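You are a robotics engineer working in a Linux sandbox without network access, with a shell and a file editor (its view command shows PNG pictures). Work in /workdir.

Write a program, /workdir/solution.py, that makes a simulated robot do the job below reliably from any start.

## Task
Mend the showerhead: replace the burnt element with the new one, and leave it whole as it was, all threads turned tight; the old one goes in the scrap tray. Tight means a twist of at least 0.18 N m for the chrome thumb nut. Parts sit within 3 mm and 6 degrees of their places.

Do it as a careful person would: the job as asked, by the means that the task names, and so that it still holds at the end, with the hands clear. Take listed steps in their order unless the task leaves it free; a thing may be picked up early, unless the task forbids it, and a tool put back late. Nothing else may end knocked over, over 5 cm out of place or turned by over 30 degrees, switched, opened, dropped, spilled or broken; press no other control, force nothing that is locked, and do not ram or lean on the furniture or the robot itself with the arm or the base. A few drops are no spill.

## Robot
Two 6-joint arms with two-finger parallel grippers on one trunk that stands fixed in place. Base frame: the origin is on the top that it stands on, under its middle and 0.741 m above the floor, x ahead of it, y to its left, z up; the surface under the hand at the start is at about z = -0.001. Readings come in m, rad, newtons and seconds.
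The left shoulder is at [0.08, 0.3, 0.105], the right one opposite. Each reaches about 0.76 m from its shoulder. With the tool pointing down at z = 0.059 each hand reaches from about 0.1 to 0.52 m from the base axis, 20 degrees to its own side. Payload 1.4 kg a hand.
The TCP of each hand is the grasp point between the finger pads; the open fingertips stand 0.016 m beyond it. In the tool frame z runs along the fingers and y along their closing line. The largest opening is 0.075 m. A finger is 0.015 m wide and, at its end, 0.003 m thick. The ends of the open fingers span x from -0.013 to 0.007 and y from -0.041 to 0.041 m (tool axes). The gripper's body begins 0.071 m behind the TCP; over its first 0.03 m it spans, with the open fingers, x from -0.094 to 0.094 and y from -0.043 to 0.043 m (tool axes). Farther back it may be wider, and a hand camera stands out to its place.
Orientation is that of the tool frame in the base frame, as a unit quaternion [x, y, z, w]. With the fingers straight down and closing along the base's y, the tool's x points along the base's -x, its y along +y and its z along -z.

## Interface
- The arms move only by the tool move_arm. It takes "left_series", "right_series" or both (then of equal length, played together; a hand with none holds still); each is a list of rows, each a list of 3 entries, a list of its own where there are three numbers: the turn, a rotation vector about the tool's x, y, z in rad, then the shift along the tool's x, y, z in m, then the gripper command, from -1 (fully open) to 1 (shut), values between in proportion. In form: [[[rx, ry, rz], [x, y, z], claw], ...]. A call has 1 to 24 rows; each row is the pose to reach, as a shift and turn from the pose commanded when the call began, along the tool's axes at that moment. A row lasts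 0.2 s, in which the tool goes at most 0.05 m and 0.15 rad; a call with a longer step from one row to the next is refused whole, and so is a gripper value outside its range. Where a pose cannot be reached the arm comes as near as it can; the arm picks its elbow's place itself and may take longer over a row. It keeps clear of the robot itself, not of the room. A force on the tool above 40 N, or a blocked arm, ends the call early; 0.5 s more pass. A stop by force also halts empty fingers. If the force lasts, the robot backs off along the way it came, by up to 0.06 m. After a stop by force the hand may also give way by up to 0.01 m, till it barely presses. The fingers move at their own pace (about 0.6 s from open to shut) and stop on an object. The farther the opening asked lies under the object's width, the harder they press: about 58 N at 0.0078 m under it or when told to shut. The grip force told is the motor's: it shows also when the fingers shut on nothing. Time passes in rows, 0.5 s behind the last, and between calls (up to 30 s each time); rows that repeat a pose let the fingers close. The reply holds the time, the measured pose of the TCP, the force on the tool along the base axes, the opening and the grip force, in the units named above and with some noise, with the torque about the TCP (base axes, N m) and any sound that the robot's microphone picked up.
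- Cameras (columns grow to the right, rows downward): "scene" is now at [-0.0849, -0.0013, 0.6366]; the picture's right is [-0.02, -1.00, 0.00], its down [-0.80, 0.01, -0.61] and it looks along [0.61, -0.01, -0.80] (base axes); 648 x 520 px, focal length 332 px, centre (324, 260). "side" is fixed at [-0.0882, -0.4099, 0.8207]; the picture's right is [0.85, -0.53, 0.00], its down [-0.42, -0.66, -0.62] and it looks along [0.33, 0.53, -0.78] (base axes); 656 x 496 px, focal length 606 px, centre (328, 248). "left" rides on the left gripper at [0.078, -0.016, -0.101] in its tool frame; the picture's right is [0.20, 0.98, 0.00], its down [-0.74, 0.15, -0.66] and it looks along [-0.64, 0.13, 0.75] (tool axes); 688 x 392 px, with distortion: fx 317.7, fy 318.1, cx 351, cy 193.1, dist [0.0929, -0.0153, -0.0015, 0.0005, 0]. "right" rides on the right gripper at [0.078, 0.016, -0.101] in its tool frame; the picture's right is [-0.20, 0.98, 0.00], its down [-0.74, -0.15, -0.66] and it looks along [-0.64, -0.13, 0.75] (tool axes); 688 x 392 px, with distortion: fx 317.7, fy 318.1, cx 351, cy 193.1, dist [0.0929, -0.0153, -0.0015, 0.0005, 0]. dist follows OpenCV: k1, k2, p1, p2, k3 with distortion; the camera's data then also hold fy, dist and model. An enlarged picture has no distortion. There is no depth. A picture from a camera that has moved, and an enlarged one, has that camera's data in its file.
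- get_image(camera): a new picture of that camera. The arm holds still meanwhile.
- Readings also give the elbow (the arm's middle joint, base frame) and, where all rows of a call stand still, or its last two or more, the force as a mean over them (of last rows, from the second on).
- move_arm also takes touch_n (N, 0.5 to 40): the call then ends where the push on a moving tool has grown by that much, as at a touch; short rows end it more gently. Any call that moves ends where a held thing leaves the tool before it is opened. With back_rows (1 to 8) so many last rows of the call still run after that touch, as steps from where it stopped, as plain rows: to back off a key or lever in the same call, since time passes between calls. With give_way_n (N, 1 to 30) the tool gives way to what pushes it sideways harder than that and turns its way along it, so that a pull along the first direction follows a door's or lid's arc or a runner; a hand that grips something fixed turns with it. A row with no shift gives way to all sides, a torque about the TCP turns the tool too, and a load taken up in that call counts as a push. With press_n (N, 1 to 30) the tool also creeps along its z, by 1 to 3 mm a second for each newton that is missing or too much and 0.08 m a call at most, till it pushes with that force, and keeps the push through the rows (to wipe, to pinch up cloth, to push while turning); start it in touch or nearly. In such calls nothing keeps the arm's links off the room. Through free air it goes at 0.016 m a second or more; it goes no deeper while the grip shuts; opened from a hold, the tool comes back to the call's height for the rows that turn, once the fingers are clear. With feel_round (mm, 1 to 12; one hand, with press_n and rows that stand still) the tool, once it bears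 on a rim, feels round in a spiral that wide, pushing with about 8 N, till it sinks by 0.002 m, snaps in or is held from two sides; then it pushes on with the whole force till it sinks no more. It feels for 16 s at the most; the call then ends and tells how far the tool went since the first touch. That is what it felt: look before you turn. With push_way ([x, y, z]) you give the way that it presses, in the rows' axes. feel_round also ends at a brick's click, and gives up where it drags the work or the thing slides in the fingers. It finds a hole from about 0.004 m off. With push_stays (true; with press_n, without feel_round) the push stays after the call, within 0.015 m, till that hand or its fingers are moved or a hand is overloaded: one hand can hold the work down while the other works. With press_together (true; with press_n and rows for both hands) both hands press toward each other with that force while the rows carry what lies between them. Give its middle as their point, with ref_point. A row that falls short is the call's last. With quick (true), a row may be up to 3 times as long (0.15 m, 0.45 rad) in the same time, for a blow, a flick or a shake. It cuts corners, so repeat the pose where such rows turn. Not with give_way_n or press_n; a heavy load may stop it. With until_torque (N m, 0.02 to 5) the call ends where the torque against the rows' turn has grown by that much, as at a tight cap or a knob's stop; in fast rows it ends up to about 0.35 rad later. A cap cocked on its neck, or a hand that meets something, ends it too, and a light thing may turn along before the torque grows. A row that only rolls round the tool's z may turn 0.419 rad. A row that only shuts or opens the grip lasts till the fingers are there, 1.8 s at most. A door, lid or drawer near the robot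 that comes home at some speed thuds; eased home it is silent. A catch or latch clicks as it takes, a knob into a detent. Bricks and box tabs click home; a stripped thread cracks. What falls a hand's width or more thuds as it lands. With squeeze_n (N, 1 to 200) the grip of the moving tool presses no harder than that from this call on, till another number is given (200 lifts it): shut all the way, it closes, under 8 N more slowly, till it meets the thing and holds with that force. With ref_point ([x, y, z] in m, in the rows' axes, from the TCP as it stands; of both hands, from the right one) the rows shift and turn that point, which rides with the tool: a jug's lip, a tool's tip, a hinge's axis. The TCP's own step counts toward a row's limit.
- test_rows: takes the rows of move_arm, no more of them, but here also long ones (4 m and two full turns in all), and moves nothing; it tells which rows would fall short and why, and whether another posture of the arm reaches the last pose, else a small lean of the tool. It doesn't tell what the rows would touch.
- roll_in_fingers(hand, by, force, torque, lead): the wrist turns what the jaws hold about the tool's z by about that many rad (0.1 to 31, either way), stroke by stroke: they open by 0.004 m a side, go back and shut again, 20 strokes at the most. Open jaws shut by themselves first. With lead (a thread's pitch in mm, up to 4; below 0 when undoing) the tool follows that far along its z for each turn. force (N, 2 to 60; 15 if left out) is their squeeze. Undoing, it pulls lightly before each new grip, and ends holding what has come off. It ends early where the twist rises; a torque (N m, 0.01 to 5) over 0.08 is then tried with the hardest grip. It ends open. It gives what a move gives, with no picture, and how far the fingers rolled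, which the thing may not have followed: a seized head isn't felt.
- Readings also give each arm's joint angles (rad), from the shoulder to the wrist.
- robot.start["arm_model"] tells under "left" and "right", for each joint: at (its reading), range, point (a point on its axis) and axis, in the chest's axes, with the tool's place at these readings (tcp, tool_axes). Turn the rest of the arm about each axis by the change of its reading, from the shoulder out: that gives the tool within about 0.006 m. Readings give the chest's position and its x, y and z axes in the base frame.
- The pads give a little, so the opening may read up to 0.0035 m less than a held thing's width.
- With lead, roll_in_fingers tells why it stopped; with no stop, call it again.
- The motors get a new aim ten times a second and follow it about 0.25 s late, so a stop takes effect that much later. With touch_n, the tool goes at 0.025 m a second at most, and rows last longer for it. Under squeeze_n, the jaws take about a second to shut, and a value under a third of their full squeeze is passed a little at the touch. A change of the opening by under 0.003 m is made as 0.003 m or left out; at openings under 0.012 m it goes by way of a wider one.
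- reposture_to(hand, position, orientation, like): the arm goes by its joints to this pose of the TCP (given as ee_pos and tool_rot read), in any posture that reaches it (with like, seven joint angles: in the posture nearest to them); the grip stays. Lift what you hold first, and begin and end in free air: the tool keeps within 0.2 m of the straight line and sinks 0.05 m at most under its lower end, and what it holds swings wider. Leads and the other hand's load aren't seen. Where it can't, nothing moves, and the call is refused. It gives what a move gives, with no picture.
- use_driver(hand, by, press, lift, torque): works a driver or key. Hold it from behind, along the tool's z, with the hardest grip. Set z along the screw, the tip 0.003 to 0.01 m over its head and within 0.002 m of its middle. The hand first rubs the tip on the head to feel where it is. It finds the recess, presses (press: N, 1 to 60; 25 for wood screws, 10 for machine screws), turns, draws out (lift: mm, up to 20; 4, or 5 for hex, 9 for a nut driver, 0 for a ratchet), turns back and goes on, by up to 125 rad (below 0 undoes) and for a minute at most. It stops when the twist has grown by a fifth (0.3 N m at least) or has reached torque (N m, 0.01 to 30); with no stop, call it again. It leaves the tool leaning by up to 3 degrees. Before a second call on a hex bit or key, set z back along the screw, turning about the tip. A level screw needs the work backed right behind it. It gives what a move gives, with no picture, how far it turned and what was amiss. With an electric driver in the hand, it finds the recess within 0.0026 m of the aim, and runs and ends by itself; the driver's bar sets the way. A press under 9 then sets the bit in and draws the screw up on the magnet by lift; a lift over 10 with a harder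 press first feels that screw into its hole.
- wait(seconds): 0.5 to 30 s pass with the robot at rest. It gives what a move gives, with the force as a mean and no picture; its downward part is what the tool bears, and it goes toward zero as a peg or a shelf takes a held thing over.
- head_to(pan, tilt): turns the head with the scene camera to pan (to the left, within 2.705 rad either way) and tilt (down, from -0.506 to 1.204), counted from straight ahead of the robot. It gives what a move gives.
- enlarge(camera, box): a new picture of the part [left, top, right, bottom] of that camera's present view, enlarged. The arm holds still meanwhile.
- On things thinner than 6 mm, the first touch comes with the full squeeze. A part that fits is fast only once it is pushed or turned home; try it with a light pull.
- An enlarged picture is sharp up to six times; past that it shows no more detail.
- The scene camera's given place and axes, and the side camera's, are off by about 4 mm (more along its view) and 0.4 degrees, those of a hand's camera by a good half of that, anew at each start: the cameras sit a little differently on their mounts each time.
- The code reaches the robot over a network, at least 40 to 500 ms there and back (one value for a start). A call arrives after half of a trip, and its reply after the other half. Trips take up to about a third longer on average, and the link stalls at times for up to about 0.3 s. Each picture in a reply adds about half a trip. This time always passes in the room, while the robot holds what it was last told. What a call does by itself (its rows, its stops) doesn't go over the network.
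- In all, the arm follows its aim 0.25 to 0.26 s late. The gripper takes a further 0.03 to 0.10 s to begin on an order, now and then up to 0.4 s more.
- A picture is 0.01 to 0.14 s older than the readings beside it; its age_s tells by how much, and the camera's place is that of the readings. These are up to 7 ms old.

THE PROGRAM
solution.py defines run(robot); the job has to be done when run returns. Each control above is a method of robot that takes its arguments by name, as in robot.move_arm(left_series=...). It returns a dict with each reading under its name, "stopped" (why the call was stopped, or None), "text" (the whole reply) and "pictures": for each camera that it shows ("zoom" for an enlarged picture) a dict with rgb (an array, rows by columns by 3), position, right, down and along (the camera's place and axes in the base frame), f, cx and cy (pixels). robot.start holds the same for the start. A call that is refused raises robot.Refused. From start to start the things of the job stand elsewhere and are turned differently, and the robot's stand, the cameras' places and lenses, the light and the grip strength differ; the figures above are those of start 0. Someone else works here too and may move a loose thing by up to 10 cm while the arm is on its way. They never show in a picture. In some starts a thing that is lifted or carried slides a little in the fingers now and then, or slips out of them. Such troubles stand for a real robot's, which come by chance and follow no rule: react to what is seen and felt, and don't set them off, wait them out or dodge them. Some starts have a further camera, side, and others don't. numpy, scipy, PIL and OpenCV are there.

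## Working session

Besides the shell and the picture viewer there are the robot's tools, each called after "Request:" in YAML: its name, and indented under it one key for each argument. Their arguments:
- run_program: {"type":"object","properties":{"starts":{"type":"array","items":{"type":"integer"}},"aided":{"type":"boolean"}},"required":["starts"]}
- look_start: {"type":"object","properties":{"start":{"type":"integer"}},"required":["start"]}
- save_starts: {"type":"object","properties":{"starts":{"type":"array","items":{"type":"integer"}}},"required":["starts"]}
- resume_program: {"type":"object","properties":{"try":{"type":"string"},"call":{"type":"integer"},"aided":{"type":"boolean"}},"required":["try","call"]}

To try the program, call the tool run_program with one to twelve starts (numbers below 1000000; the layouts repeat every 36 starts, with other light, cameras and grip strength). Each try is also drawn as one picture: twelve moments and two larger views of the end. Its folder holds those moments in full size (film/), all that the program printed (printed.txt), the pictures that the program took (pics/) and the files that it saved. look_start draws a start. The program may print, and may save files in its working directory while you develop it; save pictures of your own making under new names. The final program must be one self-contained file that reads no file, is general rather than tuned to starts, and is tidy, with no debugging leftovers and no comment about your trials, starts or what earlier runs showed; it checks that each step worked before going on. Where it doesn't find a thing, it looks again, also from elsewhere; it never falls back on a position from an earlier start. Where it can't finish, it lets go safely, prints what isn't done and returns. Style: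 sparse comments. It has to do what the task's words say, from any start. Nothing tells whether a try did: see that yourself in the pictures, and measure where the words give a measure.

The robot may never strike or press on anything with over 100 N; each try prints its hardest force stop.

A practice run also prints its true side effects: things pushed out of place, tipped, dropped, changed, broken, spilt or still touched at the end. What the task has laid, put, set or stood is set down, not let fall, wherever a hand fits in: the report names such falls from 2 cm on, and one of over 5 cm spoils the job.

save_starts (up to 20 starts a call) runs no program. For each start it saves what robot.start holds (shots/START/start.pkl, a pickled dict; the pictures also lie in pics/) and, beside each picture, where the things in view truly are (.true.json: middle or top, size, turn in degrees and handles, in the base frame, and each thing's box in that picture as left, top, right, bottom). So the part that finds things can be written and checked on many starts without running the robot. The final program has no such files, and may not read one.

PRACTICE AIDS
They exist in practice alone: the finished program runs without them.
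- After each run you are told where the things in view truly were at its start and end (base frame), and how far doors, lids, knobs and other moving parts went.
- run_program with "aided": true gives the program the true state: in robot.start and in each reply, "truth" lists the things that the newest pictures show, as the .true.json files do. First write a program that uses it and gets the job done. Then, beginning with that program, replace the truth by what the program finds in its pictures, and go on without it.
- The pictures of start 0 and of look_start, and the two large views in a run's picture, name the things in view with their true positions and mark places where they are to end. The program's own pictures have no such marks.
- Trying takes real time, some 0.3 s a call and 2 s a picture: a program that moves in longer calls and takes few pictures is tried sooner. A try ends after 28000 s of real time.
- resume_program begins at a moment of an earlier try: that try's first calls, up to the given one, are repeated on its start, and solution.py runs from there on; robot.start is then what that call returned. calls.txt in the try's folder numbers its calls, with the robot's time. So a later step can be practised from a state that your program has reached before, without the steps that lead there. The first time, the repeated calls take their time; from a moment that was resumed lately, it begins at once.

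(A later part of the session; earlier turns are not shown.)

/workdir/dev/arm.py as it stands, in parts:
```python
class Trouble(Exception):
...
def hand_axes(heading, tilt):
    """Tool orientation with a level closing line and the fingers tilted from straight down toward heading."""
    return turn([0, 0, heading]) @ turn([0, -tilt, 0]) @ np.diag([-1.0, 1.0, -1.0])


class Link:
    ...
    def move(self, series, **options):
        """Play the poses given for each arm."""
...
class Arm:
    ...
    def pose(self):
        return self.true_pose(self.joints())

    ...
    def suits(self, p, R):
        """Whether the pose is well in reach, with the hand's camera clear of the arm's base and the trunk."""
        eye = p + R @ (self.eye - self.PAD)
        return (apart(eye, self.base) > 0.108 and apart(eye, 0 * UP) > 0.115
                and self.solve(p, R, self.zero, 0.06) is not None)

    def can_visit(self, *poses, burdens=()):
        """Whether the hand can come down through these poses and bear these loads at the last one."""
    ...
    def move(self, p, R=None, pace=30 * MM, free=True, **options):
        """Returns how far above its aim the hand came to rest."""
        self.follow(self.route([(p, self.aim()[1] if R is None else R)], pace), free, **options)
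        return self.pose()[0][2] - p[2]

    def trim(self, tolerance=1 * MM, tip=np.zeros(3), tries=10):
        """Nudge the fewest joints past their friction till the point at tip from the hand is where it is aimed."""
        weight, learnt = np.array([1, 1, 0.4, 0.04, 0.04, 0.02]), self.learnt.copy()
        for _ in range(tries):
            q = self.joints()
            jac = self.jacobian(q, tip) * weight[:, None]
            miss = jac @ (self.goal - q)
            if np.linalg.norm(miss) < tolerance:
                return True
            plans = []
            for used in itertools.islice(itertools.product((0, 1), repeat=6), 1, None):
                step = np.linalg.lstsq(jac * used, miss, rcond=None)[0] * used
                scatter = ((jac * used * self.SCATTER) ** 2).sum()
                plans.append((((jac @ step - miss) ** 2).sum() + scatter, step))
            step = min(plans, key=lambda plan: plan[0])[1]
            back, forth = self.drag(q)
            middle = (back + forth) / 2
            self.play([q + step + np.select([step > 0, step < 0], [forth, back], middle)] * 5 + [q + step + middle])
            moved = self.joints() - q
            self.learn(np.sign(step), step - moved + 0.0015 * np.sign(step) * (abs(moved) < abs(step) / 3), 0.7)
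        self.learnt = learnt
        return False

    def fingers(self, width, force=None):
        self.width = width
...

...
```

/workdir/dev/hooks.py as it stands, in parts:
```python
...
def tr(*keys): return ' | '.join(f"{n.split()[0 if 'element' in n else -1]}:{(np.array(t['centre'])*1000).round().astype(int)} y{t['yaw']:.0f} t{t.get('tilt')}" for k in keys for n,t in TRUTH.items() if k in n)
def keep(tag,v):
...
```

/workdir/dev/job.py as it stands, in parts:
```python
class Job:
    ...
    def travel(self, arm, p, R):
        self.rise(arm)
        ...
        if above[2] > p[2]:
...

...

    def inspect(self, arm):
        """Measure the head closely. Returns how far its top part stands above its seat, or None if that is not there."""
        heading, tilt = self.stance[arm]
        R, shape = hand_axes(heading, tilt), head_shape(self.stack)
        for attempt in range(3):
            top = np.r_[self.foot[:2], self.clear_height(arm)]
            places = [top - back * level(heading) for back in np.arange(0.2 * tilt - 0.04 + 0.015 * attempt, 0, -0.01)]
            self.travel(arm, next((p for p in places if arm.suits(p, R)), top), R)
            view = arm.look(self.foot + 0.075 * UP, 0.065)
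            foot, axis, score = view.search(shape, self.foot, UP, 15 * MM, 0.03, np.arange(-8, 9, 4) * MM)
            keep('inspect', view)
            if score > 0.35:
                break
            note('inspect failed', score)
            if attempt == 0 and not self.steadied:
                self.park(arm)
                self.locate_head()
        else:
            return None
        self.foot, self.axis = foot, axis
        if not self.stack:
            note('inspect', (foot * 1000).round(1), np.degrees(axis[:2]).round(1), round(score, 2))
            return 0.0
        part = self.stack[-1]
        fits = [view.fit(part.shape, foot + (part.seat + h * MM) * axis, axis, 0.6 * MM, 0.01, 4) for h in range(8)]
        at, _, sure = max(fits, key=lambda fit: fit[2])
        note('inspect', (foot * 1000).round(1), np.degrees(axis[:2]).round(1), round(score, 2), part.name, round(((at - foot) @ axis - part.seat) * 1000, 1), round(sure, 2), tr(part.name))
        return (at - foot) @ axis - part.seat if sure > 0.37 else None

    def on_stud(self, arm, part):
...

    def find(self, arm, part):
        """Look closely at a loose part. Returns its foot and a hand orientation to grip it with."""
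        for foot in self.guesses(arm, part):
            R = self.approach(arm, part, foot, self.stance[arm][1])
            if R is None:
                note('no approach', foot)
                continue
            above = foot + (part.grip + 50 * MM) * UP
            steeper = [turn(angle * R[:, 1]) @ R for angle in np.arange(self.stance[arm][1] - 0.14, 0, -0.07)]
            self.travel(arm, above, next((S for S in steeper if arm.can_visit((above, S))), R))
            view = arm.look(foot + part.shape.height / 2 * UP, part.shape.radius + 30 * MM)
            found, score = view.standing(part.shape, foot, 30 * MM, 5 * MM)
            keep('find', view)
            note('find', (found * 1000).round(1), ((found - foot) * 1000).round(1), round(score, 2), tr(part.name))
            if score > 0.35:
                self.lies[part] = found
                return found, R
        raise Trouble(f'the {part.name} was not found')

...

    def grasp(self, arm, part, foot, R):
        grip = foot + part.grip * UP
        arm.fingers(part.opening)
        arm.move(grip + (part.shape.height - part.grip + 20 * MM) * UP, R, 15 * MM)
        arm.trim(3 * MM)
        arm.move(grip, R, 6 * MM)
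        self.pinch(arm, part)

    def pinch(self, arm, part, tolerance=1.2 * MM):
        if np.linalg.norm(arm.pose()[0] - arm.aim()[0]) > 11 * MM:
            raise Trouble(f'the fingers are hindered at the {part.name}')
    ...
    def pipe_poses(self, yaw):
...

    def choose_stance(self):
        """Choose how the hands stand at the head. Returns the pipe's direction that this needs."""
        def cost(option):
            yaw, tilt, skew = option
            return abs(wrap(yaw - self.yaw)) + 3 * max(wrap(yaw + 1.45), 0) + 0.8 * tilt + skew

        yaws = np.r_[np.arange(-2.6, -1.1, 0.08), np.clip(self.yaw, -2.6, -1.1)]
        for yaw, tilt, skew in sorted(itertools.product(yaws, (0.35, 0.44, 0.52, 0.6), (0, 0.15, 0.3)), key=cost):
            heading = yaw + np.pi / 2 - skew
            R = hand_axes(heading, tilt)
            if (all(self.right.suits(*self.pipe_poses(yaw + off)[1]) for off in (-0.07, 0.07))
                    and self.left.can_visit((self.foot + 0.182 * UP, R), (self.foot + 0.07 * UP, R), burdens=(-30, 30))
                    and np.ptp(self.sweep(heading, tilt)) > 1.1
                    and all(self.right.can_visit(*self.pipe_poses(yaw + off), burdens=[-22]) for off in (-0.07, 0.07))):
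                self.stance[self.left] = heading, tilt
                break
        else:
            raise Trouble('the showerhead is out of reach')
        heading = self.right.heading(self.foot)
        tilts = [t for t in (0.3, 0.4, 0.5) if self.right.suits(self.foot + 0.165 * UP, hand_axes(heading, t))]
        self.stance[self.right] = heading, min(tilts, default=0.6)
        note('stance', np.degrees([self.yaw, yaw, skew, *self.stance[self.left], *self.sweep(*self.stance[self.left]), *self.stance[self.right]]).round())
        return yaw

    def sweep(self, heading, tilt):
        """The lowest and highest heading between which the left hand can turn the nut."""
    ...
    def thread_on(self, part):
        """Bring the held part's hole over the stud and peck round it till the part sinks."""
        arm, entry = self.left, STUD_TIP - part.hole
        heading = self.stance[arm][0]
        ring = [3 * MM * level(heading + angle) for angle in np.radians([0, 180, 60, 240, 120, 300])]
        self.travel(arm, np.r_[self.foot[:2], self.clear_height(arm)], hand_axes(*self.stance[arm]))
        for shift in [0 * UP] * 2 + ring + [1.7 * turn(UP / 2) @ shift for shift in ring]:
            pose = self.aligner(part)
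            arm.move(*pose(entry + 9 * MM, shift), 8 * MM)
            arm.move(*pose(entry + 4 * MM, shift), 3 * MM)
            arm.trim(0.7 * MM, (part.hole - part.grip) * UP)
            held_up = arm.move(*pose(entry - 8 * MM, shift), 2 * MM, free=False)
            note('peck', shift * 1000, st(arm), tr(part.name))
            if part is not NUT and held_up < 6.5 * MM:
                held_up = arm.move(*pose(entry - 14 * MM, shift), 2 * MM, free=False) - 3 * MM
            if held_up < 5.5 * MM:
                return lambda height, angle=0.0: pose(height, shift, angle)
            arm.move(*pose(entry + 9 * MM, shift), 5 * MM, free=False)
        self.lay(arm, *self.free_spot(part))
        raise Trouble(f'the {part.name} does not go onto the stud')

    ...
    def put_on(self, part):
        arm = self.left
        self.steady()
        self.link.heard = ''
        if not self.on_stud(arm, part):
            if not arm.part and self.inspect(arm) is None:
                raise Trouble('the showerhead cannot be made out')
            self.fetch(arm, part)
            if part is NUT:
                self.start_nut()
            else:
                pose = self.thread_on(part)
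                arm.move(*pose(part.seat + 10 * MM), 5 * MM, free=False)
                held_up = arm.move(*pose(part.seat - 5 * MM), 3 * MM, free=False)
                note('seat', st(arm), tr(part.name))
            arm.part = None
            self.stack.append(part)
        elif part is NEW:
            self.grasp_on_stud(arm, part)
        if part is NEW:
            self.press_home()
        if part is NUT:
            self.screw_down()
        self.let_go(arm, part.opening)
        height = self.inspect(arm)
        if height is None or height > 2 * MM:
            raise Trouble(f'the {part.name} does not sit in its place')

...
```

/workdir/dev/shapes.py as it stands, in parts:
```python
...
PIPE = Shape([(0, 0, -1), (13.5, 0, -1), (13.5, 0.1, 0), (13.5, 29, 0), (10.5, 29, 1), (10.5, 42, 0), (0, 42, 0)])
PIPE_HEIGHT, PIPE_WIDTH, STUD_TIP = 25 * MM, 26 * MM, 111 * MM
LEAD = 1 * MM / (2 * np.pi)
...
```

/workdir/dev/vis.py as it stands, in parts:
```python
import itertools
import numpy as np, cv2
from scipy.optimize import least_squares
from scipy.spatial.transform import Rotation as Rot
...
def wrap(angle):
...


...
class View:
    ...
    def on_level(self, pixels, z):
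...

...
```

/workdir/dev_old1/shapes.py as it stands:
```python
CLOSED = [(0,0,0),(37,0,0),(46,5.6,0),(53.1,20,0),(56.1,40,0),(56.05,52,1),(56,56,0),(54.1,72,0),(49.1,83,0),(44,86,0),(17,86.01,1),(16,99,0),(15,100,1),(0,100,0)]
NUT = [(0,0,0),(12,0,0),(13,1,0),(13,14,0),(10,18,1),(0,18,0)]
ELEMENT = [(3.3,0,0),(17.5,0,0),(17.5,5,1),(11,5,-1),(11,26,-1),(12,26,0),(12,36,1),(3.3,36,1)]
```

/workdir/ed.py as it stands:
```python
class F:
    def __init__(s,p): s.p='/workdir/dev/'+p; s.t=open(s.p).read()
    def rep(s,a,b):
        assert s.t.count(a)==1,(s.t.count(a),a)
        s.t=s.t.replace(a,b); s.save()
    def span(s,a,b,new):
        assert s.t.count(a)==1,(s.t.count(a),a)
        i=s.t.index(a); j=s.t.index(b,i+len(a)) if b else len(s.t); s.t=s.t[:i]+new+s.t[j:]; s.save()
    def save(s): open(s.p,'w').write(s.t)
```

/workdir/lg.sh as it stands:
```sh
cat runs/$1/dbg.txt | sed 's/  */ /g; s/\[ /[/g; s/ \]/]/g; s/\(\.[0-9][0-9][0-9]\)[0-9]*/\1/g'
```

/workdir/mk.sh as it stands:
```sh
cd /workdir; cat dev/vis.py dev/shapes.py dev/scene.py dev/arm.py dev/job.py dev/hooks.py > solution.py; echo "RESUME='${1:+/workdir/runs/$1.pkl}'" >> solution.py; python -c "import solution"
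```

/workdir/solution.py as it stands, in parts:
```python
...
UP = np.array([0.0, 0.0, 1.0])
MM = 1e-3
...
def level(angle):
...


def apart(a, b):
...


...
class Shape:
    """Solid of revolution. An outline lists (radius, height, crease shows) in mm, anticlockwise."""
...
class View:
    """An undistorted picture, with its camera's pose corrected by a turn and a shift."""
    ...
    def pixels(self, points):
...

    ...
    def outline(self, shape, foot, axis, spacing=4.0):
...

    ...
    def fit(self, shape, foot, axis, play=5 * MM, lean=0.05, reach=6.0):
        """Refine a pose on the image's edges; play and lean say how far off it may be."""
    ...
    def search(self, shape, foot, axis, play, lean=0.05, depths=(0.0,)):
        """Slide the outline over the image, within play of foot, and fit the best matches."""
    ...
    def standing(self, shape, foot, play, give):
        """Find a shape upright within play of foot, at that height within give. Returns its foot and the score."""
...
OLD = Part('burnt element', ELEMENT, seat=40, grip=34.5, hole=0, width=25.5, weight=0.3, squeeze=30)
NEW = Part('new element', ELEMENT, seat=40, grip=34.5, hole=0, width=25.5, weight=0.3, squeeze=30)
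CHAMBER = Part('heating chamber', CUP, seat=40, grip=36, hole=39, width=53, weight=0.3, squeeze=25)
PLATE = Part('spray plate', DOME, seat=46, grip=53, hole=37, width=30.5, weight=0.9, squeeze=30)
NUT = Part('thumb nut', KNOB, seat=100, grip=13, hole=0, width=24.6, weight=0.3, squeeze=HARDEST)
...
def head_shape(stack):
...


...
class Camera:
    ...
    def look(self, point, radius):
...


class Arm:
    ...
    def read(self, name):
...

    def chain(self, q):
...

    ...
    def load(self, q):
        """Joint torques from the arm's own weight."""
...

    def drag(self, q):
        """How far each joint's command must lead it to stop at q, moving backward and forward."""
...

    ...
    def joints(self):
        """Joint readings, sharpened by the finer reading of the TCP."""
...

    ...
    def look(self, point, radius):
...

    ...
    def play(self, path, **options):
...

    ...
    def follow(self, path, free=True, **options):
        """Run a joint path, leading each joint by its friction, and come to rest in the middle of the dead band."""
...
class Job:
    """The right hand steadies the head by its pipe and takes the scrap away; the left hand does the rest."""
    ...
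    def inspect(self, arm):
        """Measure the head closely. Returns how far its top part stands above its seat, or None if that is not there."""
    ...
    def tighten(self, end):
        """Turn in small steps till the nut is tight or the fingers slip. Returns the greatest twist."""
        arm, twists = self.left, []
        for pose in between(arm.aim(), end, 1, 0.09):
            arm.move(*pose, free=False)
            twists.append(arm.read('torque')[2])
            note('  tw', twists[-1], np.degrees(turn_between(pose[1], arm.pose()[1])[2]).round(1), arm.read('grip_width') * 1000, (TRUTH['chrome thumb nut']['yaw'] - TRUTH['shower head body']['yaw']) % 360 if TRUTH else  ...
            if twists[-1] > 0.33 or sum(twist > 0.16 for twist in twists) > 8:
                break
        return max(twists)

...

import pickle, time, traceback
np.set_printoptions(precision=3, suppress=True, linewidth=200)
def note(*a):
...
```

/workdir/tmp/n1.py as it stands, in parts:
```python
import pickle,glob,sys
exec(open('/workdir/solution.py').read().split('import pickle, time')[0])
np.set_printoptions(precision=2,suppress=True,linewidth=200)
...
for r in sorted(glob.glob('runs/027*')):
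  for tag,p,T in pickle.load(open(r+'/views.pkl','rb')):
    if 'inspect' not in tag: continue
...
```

View /workdir/tmp/a.png

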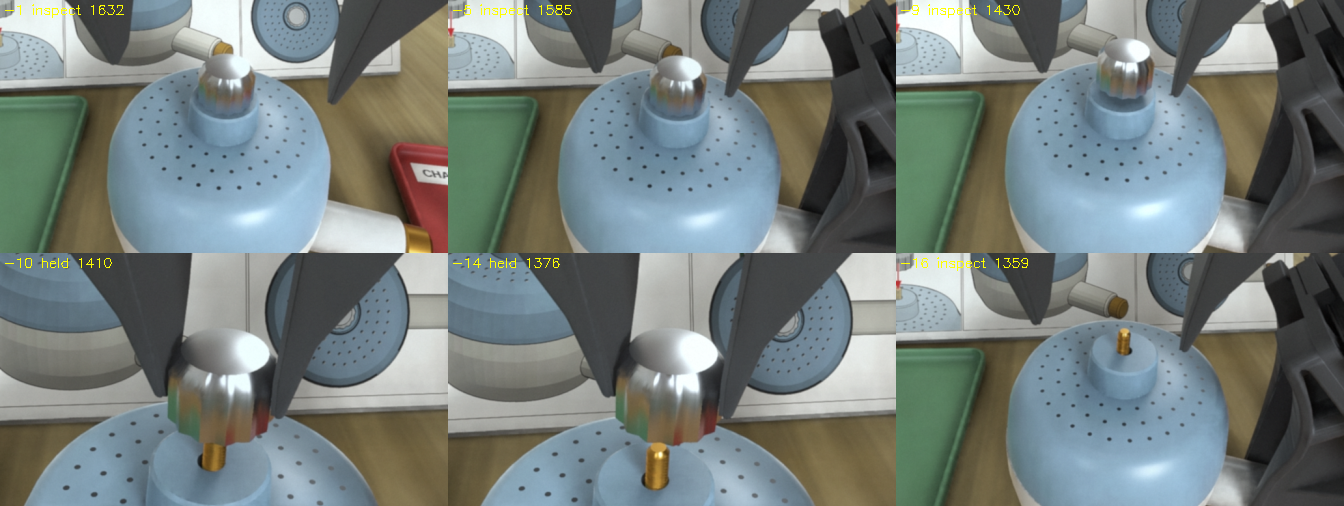

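```bash
cd /workdir && cat > tmp/n2.py <<'E'
import pickle,glob,sys
exec(open('/workdir/solution.py').read().split('import pickle, time')[0])
np.set_printoptions(precision=2,suppress=True,linewidth=200)
STUD=Shape([(0,0,-1),(2.65,0,-1),(2.65,10,0),(1.5,11,0),(0,11,0)])
res={}; ims=[]
for r in sorted(glob.glob('runs/02[79]*')):
  for tag,p,T in pickle.load(open(r+'/views.pkl','rb')):
    if 'inspect' not in tag: continue
    b=T['shower head body']; foot=np.array(b['centre'])-.028*level(np.radians(b['yaw']))-.055*UP
    stack=[q for q in (OLD,NEW,CHAMBER,PLATE,NUT) for n,t in T.items() if q.name in n and apart(np.array(t['centre']),foot)<.01]
    if PLATE not in stack: continue
    v=View(p); f,ax,sc=v.search(head_shape([PLATE,NUT]),foot,UP,.025,.03,np.arange(-12,13,4)*MM)
    if sc<.35: print('low',r,tag,sc); continue
    fits=[v.fit(NUT.shape,f+(NUT.seat+h*MM)*ax,ax,.6*MM,.01,4) for h in range(8)]; at,_,s=max(fits,key=lambda x:x[2])
    if NUT not in stack: f,ax,sc=v.search(head_shape([PLATE]),foot,UP,.025,.03,np.arange(-12,13,4)*MM)
    seat=f+NUT.seat*ax
    g,ss=v.standing(STUD,seat,3*MM,.5*MM)
    res.setdefault(NUT in stack,[]).append((s,ss))
    if NUT not in stack:
        print(r,tag,((seat-foot)*1000),((g-foot)*1000),round(s,2),round(ss,2))
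        im=v.rgb[...,::-1].copy(); c=v.pixels(g+.005*UP).astype(int); im=cv2.resize(im[c[1]-40:c[1]+40,c[0]-35:c[0]+35],None,fx=3,fy=3,interpolation=cv2.INTER_CUBIC)
        for q in v.outline(STUD,g,UP)[1]: cv2.circle(im,tuple(((q-c+[35,40])*3+1).round().astype(int)),1,(0,0,255),-1)
        ims.append(im[::-1,::-1])
for k,x in res.items(): print(k,np.percentile(x,[0,10,50,90,100],axis=0).T, np.min(np.subtract(*np.transpose(x))),np.max(np.subtract(*np.transpose(x))))
cv2.imwrite('tmp/a.png',np.vstack([np.hstack(ims[i:i+6]) for i in (0,6,12)]))
E
python tmp/n2.py
```

```text
runs/027_start1 inspect 379 [  1.13  -1.81 101.5 ] [  0.84  -1.54 101.8 ] 0.14 0.0
runs/027_start6 inspect 342 [  8.88   4.2  101.53] [  9.99   4.13 101.83] 0.14 0.0
runs/027_start6 inspect 600 [  7.28   2.36 101.5 ] [  6.9    3.33 101.81] 0.14 0.0
runs/027_start6 inspect 602 [  7.65   4.05 101.51] [  7.27   3.21 101.82] 0.13 0.0
runs/027_start8 inspect 341 [ -9.8   -0.63 100.15] [-10.18  -0.72 100.45] 0.14 0.0
runs/027_start8 inspect 610 [-10.21  -0.73 100.33] [-10.61  -0.81 100.63] 0.16 0.0
runs/027_start8 inspect 612 [-10.28  -0.37 100.16] [-12.06  -0.84 100.47] 0.16 0.0
runs/029_start0 inspect 273 [ -5.23  -2.6  102.33] [ -4.17  -2.26 102.63] 0.15 0.0
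runs/029_start0 inspect 624 [ -6.41  -5.11 102.66] [ -5.78  -3.95 102.97] 0.14 0.0
runs/029_start0 inspect 626 [ -6.78  -5.53 102.69] [ -6.16  -4.37 103.  ] 0.12 0.0
runs/029_start2 inspect 1058 [  1.77  -0.11 100.86] [  2.79  -0.36 101.17] 0.11 0.0
runs/029_start2 inspect 1357 [ -0.42  -3.02 100.85] [  0.77  -2.4  101.16] 0.09 0.0
runs/029_start2 inspect 1359 [ -0.35  -3.13 100.74] [  0.85  -2.51 101.05] 0.1 0.0
runs/029_start4 inspect 363 [  3.25   2.01 102.97] [  3.15   3.1  103.22] 0.13 0.0
runs/029_start7 inspect 281 [ -0.93 -10.67 101.18] [  0.46  -9.96 101.44] 0.15 0.0
runs/029_start7 inspect 568 [ -1.46 -11.31 101.19] [ -0.11 -10.62 101.45] 0.16 0.0
runs/029_start7 inspect 570 [ -0.96 -11.07 100.7 ] [  0.38 -10.38 100.96] 0.17 0.0
runs/029_start9 inspect 280 [-0.09 -0.48 99.91] [ -0.47  -0.44 100.23] 0.14 0.0
runs/029_start9 inspect 563 [-0.69 -0.25 99.96] [  0.38  -0.27 100.26] 0.12 0.0
runs/029_start9 inspect 565 [ -1.26  -0.9  100.09] [ -0.19  -0.92 100.4 ] 0.12 0.0
True [[0.34 0.46 0.58 0.64 0.66]
 [0.   0.   0.   0.   0.  ]] 0.3423174654592632 0.6626763549118699
False [[0.09 0.11 0.14 0.16 0.17]
 [0.   0.   0.   0.   0.  ]] 0.0929422384602312 0.1664415102204934
```

View /workdir/tmp/a.png

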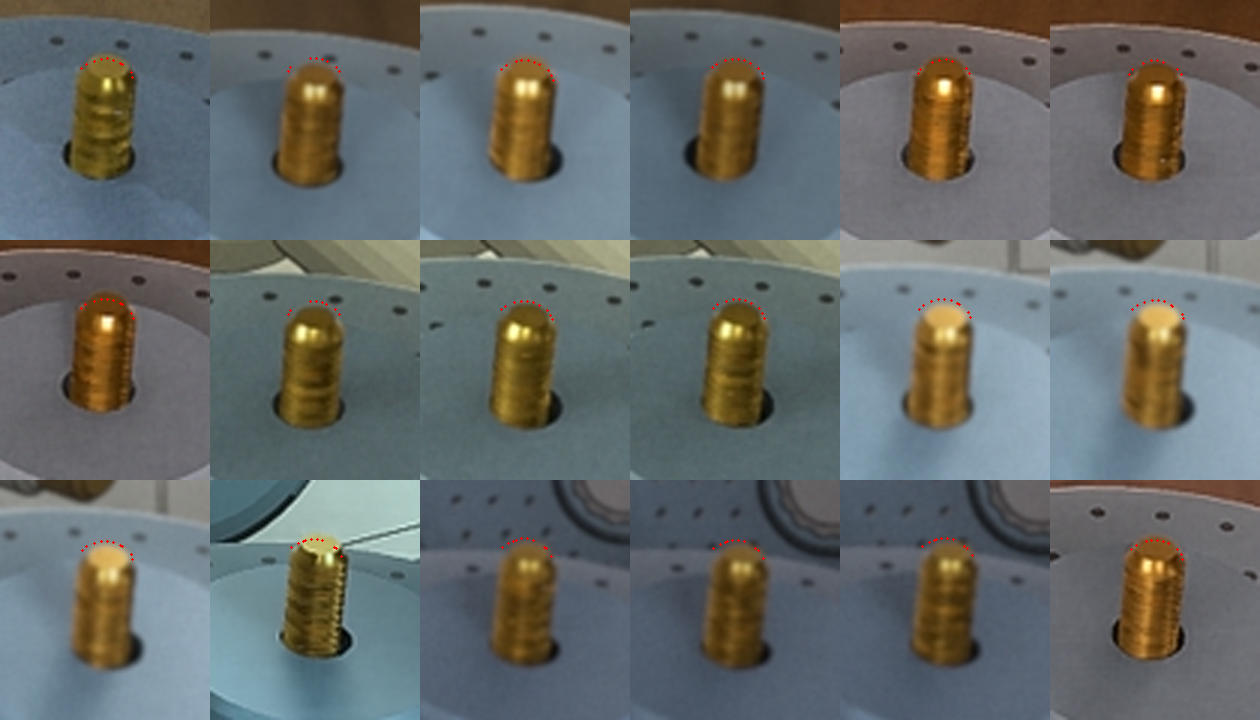

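```bash
cd /workdir && sed -i 's/(2.65,0,-1),(2.65,10,0)/(2.65,0,0),(2.65,10,0)/; s/g,ss=v.standing(STUD,seat,3\*MM,.5\*MM)/g,_,ss=v.search(STUD,seat,ax,3*MM,.01); g=v.on_level(v.pixels(g+.006*UP),seat[2]+.006)-.006*UP/' tmp/n2.py && python tmp/n2.py | tail -18
```

```text
runs/027_start8 inspect 612 [-10.28  -0.37 100.16] [-11.04  -0.62 100.16] 0.16 0.65
runs/029_start0 inspect 273 [ -5.23  -2.6  102.33] [ -5.99  -2.78 102.33] 0.15 0.62
runs/029_start0 inspect 624 [ -6.41  -5.11 102.66] [ -7.04  -4.46 102.66] 0.14 0.61
runs/029_start0 inspect 626 [ -6.78  -5.53 102.69] [ -7.44  -4.91 102.69] 0.12 0.58
runs/029_start2 inspect 1058 [  1.77  -0.11 100.86] [  0.95   0.04 100.86] 0.11 0.61
runs/029_start2 inspect 1357 [ -0.42  -3.02 100.85] [  0.22  -2.43 100.85] 0.09 0.58
runs/029_start2 inspect 1359 [ -0.35  -3.13 100.74] [  0.26  -2.5  100.74] 0.1 0.58
runs/029_start4 inspect 363 [  3.25   2.01 102.97] [  2.86   2.74 102.97] 0.13 0.55
runs/029_start7 inspect 281 [ -0.93 -10.67 101.18] [ -0.22 -10.23 101.18] 0.15 0.6
runs/029_start7 inspect 568 [ -1.46 -11.31 101.19] [ -1.83 -10.71 101.19] 0.16 0.59
runs/029_start7 inspect 570 [ -0.96 -11.07 100.7 ] [ -1.38 -10.44 100.7 ] 0.17 0.59
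runs/029_start9 inspect 280 [-0.09 -0.48 99.91] [-1.   -0.37 99.91] 0.14 0.58
runs/029_start9 inspect 563 [-0.69 -0.25 99.96] [-1.59 -0.21 99.96] 0.12 0.56
runs/029_start9 inspect 565 [ -1.26  -0.9  100.09] [ -2.09  -0.87 100.09] 0.12 0.56
True [[0.34 0.46 0.58 0.64 0.66]
 [0.17 0.27 0.32 0.38 0.44]] 0.029038704594274767 0.3785977503037945
False [[0.09 0.11 0.14 0.16 0.17]
 [0.55 0.56 0.59 0.63 0.65]] -0.5016452765423532 -0.4163324532417265
```

```bash
cd /workdir && cat > dev/x1.py <<'E'

def probe(self):
    arm=self.left; self.stance[arm]=(-.47,.35); self.inspect(arm); q0=arm.goal.copy(); shape=head_shape(self.stack); f0,a0=self.foot.copy(),self.axis.copy()
    def see(j):
        v=arm.look(f0+.075*UP,.065); f,a,s=v.search(shape,f0,a0,8*MM,.03)
        _,_,axes,pts=arm.chain(q0); P0=np.array([f0+h*a0 for h in(.05,.115)]); P=np.array([f+h*a for h in (.05,.115)])
        d=(v.pixels(P)-v.pixels(P0)).ravel(); g=((v.pixels(P0-1e-3*np.cross(axes[j],P0-pts[j]))-v.pixels(P0))).ravel()
        return f"{(arm.joints()-q0)[j]*1000:.0f}:{d@g/(g@g):.1f}"
    def go(q): arm.follow(list(np.linspace(arm.goal,q,4)),free=False)
    for j in range(6):
        e=np.eye(6)[j]; out=[]
        go(q0+.04*e); go(q0); out+=['-',see(j)]
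        for s in (.6,-.6):
            b,f=arm.drag(q0); arm.play([q0+(b+f)/2+s*e*(f-b)/2]*3); out+=[f'c{s}',see(j)]
        go(q0-.04*e); go(q0); out+=['+',see(j),'back']
        for d in (.005,.01,.016,.03): go(q0-d*e); out+=[see(j)]
        note(j,*out)
Job.steps=lambda self:[0,0,('probe',lambda:probe(self))]
E
./mk.sh 029_start2/c2 && cat dev/x1.py >> solution.py
```

```text
(no output)
```

Request:
resume_program:
  try: "029_start2"
  call: 69
  aided: true

```text
start 2: the program ran to its end; ended at 221 s after 111 calls; force stops 0; side effects: none; picture: runs/033_start2/film.png
truly, at the start (base frame, m): shower head body middle [0.286, -0.009, 0.053], turned -176.0 degrees; pale blue spray plate middle [0.314, -0.007, 0.071], turned -176.0 degrees; new element middle [0.266, 0.202, 0.02], turned -54.0 degrees; chrome thumb nut middle [0.314, -0.007, 0.107], turned -176.0 degrees; scrap tray inside top [0.251, -0.176, 0.002], turned -109.0 degrees; shower parts tray middle [0.331, 0.185, 0.004], turned -98.0 degrees; scrap tray middle [0.251, -0.176, 0.004], turned -109.0 degrees; shower head leaflet middle [0.558, -0.019, 0.13], turned -95.0 degrees
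truly, at the end (base frame, m): shower head body middle [0.286, -0.009, 0.053], turned -176.0 degrees; pale blue spray plate middle [0.314, -0.007, 0.071], turned -176.0 degrees; new element middle [0.266, 0.202, 0.02], turned -54.0 degrees; chrome thumb nut middle [0.314, -0.007, 0.107], turned -176.0 degrees; scrap tray inside top [0.251, -0.176, 0.002], turned -109.0 degrees; shower parts tray middle [0.331, 0.185, 0.004], turned -98.0 degrees; scrap tray middle [0.251, -0.176, 0.004], turned -109.0 degrees; shower head leaflet middle [0.558, -0.019, 0.13], turned -95.0 degrees
```

```bash
cd /workdir && ./lg.sh 033_start2 | cut -c1-150 | head -9
```

```text
== 2 probe 69 74.9
inspect [315.3 -7.6 -1.] [0.1 -0.1] 0.64 thumb nut -0.0 0.35 nut:[314 -7 107] y-176 t0
0 - 0:-0.4 c0.6 2:-2.5 c-0.6 -0:0.1 + -4:-5.4 back -7:-2.0 -10:0.1 -16:-0.7 -29:-1.0
1 - 3:-2.0 c0.6 4:-2.7 c-0.6 3:-0.9 + 5:-1.8 back -6:-2.6 -12:-2.6 -13:-2.2 -37:-3.0
2 - -4:0.2 c0.6 -3:-0.2 c-0.6 -5:0.4 + 2:0.3 back -19:-0.5 -18:-0.3 -28:-0.5 -33:-0.1
3 - 2:1.4 c0.6 2:1.5 c-0.6 1:2.3 + 3:1.9 back -11:2.1 -12:2.2 -13:2.1 -28:2.1
4 - 2:7.5 c0.6 4:5.7 c-0.6 0:9.2 + -10:6.9 back -10:7.7 -12:6.9 -17:8.3 -26:7.9
5 - 1:-44.4 c0.6 1:-44.2 c-0.6 1:-41.3 + -5:-35.9 back -5:-44.1 -10:-50.1 -17:-28.6 -29:-35.7
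== DONE 180 body:[286 -9 53] y-176 t0 | plate:[314 -7 71] y-176 t0 | new:[266 202 20] y-54 t0 | nut:[314 -7 107] y-176 t0 | tray:[331 185 4] y-98 t0 |
```

```bash
cd /workdir && python - <<'E'
from ed import F
f=F('arm.py')
f.rep("""        return (apart(eye, self.base) > 0.108 and apart(eye, 0 * UP) > 0.115
""","""        return (apart(eye, self.base) > 0.108 and apart(eye, 0 * UP) > (0.115 if eye[2] < 0.12 else 0.08)
""")
f.rep("""    def trim(self,""","""    def sidle(self, p, R, drop=0.0):
        \"\"\"Come to the pose from the left, so that the base joint's play always lies the same way.\"\"\"
        self.move(p + 6 * MM * level(self.heading(p) + np.pi / 2) + drop * UP, R, 8 * MM)
        self.move(p, R, 3 * MM)

    def trim(self,""")
f=F('shapes.py')
f.rep("PIPE_HEIGHT, PIPE_WIDTH,","STUD = Shape([(0, 0, -1), (2.65, 0, 0), (2.65, 10, 0), (1.5, 11, 0), (0, 11, 0)])\nPIPE_HEIGHT, PIPE_WIDTH,")
f=F('job.py')
f.rep("""            self.travel(arm, next((p for p in places if arm.suits(p, R)), top), R)
""","""            place = next((p for p in places if arm.suits(p, R)), top)
            self.travel(arm, place, R)
            if finely:
                arm.sidle(place, R)
""")
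f.rep("def inspect(self, arm):","def inspect(self, arm, finely=False):")
f.rep("""        return (at - foot) @ axis - part.seat if sure > 0.37 else None
""","""        if finely and part is PLATE:
            middle = foot + NUT.seat * axis + STUD.height / 2 * UP
            stud, _, score = view.search(STUD, foot + NUT.seat * axis, axis, 3 * MM, 0.01)
            if score > 0.45:
                self.foot = foot + view.on_level(view.pixels(stud + STUD.height / 2 * UP), middle[2]) - middle
        return (at - foot) @ axis - part.seat if sure > (0.25 if part is NUT else 0.37) else None
""")
f.rep("if not arm.part and self.inspect(arm) is None:","if not arm.part and self.inspect(arm, finely=True) is None:")
f.rep("""            arm.move(*pose(entry + 9 * MM, shift), 8 * MM)
            arm.move(*pose(entry + 4 * MM, shift), 3 * MM)
""","""            arm.sidle(*pose(entry + 4 * MM, shift), drop=5 * MM)
""")
f.span("""        yaws = np.r_[np.arange(-2.6""","""        heading = self.right.heading(self.foot)
        tilts""","""        @functools.cache
        def holds(yaw, burden):
            return all(self.right.can_visit(*self.pipe_poses(yaw + off), burdens=[burden]) for off in (-0.07, 0.07))

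        yaws = np.r_[np.arange(-2.6, -1.1, 0.08), np.clip(self.yaw, -2.6, -1.1)]
        options = itertools.product(yaws, (0.35, 0.44, 0.52, 0.6), (0, 0.15, 0.3, 0.45), (-22, -12))
        for yaw, tilt, skew, burden in sorted(options, key=cost):
            heading = yaw + np.pi / 2 - skew
            poses = [(self.foot + height * UP, hand_axes(heading, tilt)) for height in (0.182, 0.07)]
            if (all(self.left.suits(*pose) for pose in poses) and holds(yaw, burden)
                    and np.ptp(self.sweep(heading, tilt)) > 1.1 and self.left.can_visit(*poses, burdens=(-28, 24))):
                self.stance[self.left] = heading, tilt
                break
        else:
            raise Trouble('the showerhead is out of reach')
""")
f.rep("""            yaw, tilt, skew = option
            return abs(wrap(yaw - self.yaw)) + 3 * max(wrap(yaw + 1.45), 0) + 0.8 * tilt + skew
""","""            yaw, tilt, skew, burden = option
            return abs(wrap(yaw - self.yaw)) + 3 * max(wrap(yaw + 1.45), 0) + 0.8 * tilt + skew + 0.1 * burden
""")
f.rep("""    def grasp(self, arm, part, foot, R):
        grip = foot + part.grip * UP
        arm.fingers(part.opening)
        arm.move(grip + (part.shape.height - part.grip + 20 * MM) * UP, R, 15 * MM)
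        arm.trim(3 * MM)
        arm.move(grip, R, 6 * MM)
""","""    def grasp(self, arm, part, foot, R):
        arm.fingers(part.opening)
        arm.move(foot + (part.shape.height + 20 * MM) * UP, R, 15 * MM)
        arm.trim(3 * MM)
        if part in self.lies:
            found, score = self.sight(arm, part, foot, 12 * MM)
            if score < 0.27 or apart(found, foot) > 10 * MM:
                raise Trouble(f'the {part.name} is no longer where it was seen')
        arm.move(foot + part.grip * UP, R, 6 * MM)
""")
f.span("""            view = arm.look(foot + part.shape.height / 2 * UP, part.shape.radius + 30 * MM)""","""            if score > 0.35:
                self.lies[part] = found""","""            found, score = self.sight(arm, part, foot, 30 * MM)
""")
f.rep("""    def find(self, arm, part):""","""    def sight(self, arm, part, foot, play):
        view = arm.look(foot + part.shape.height / 2 * UP, part.shape.radius + 30 * MM)
        found, score = view.standing(part.shape, foot, play, 5 * MM)
        keep('find', view)
        note('find', (found * 1000).round(1), ((found - foot) * 1000).round(1), round(score, 2), tr(part.name))
        return found, score

    def find(self, arm, part):""")
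F('vis.py').rep("import itertools\nimport numpy as np, cv2\n","import functools\nimport itertools\n\nimport cv2\nimport numpy as np\n")
F('vis.py').rep("as Rot\nUP","as Rot\n\nUP")
E
./mk.sh
```

```text
(no output)
```

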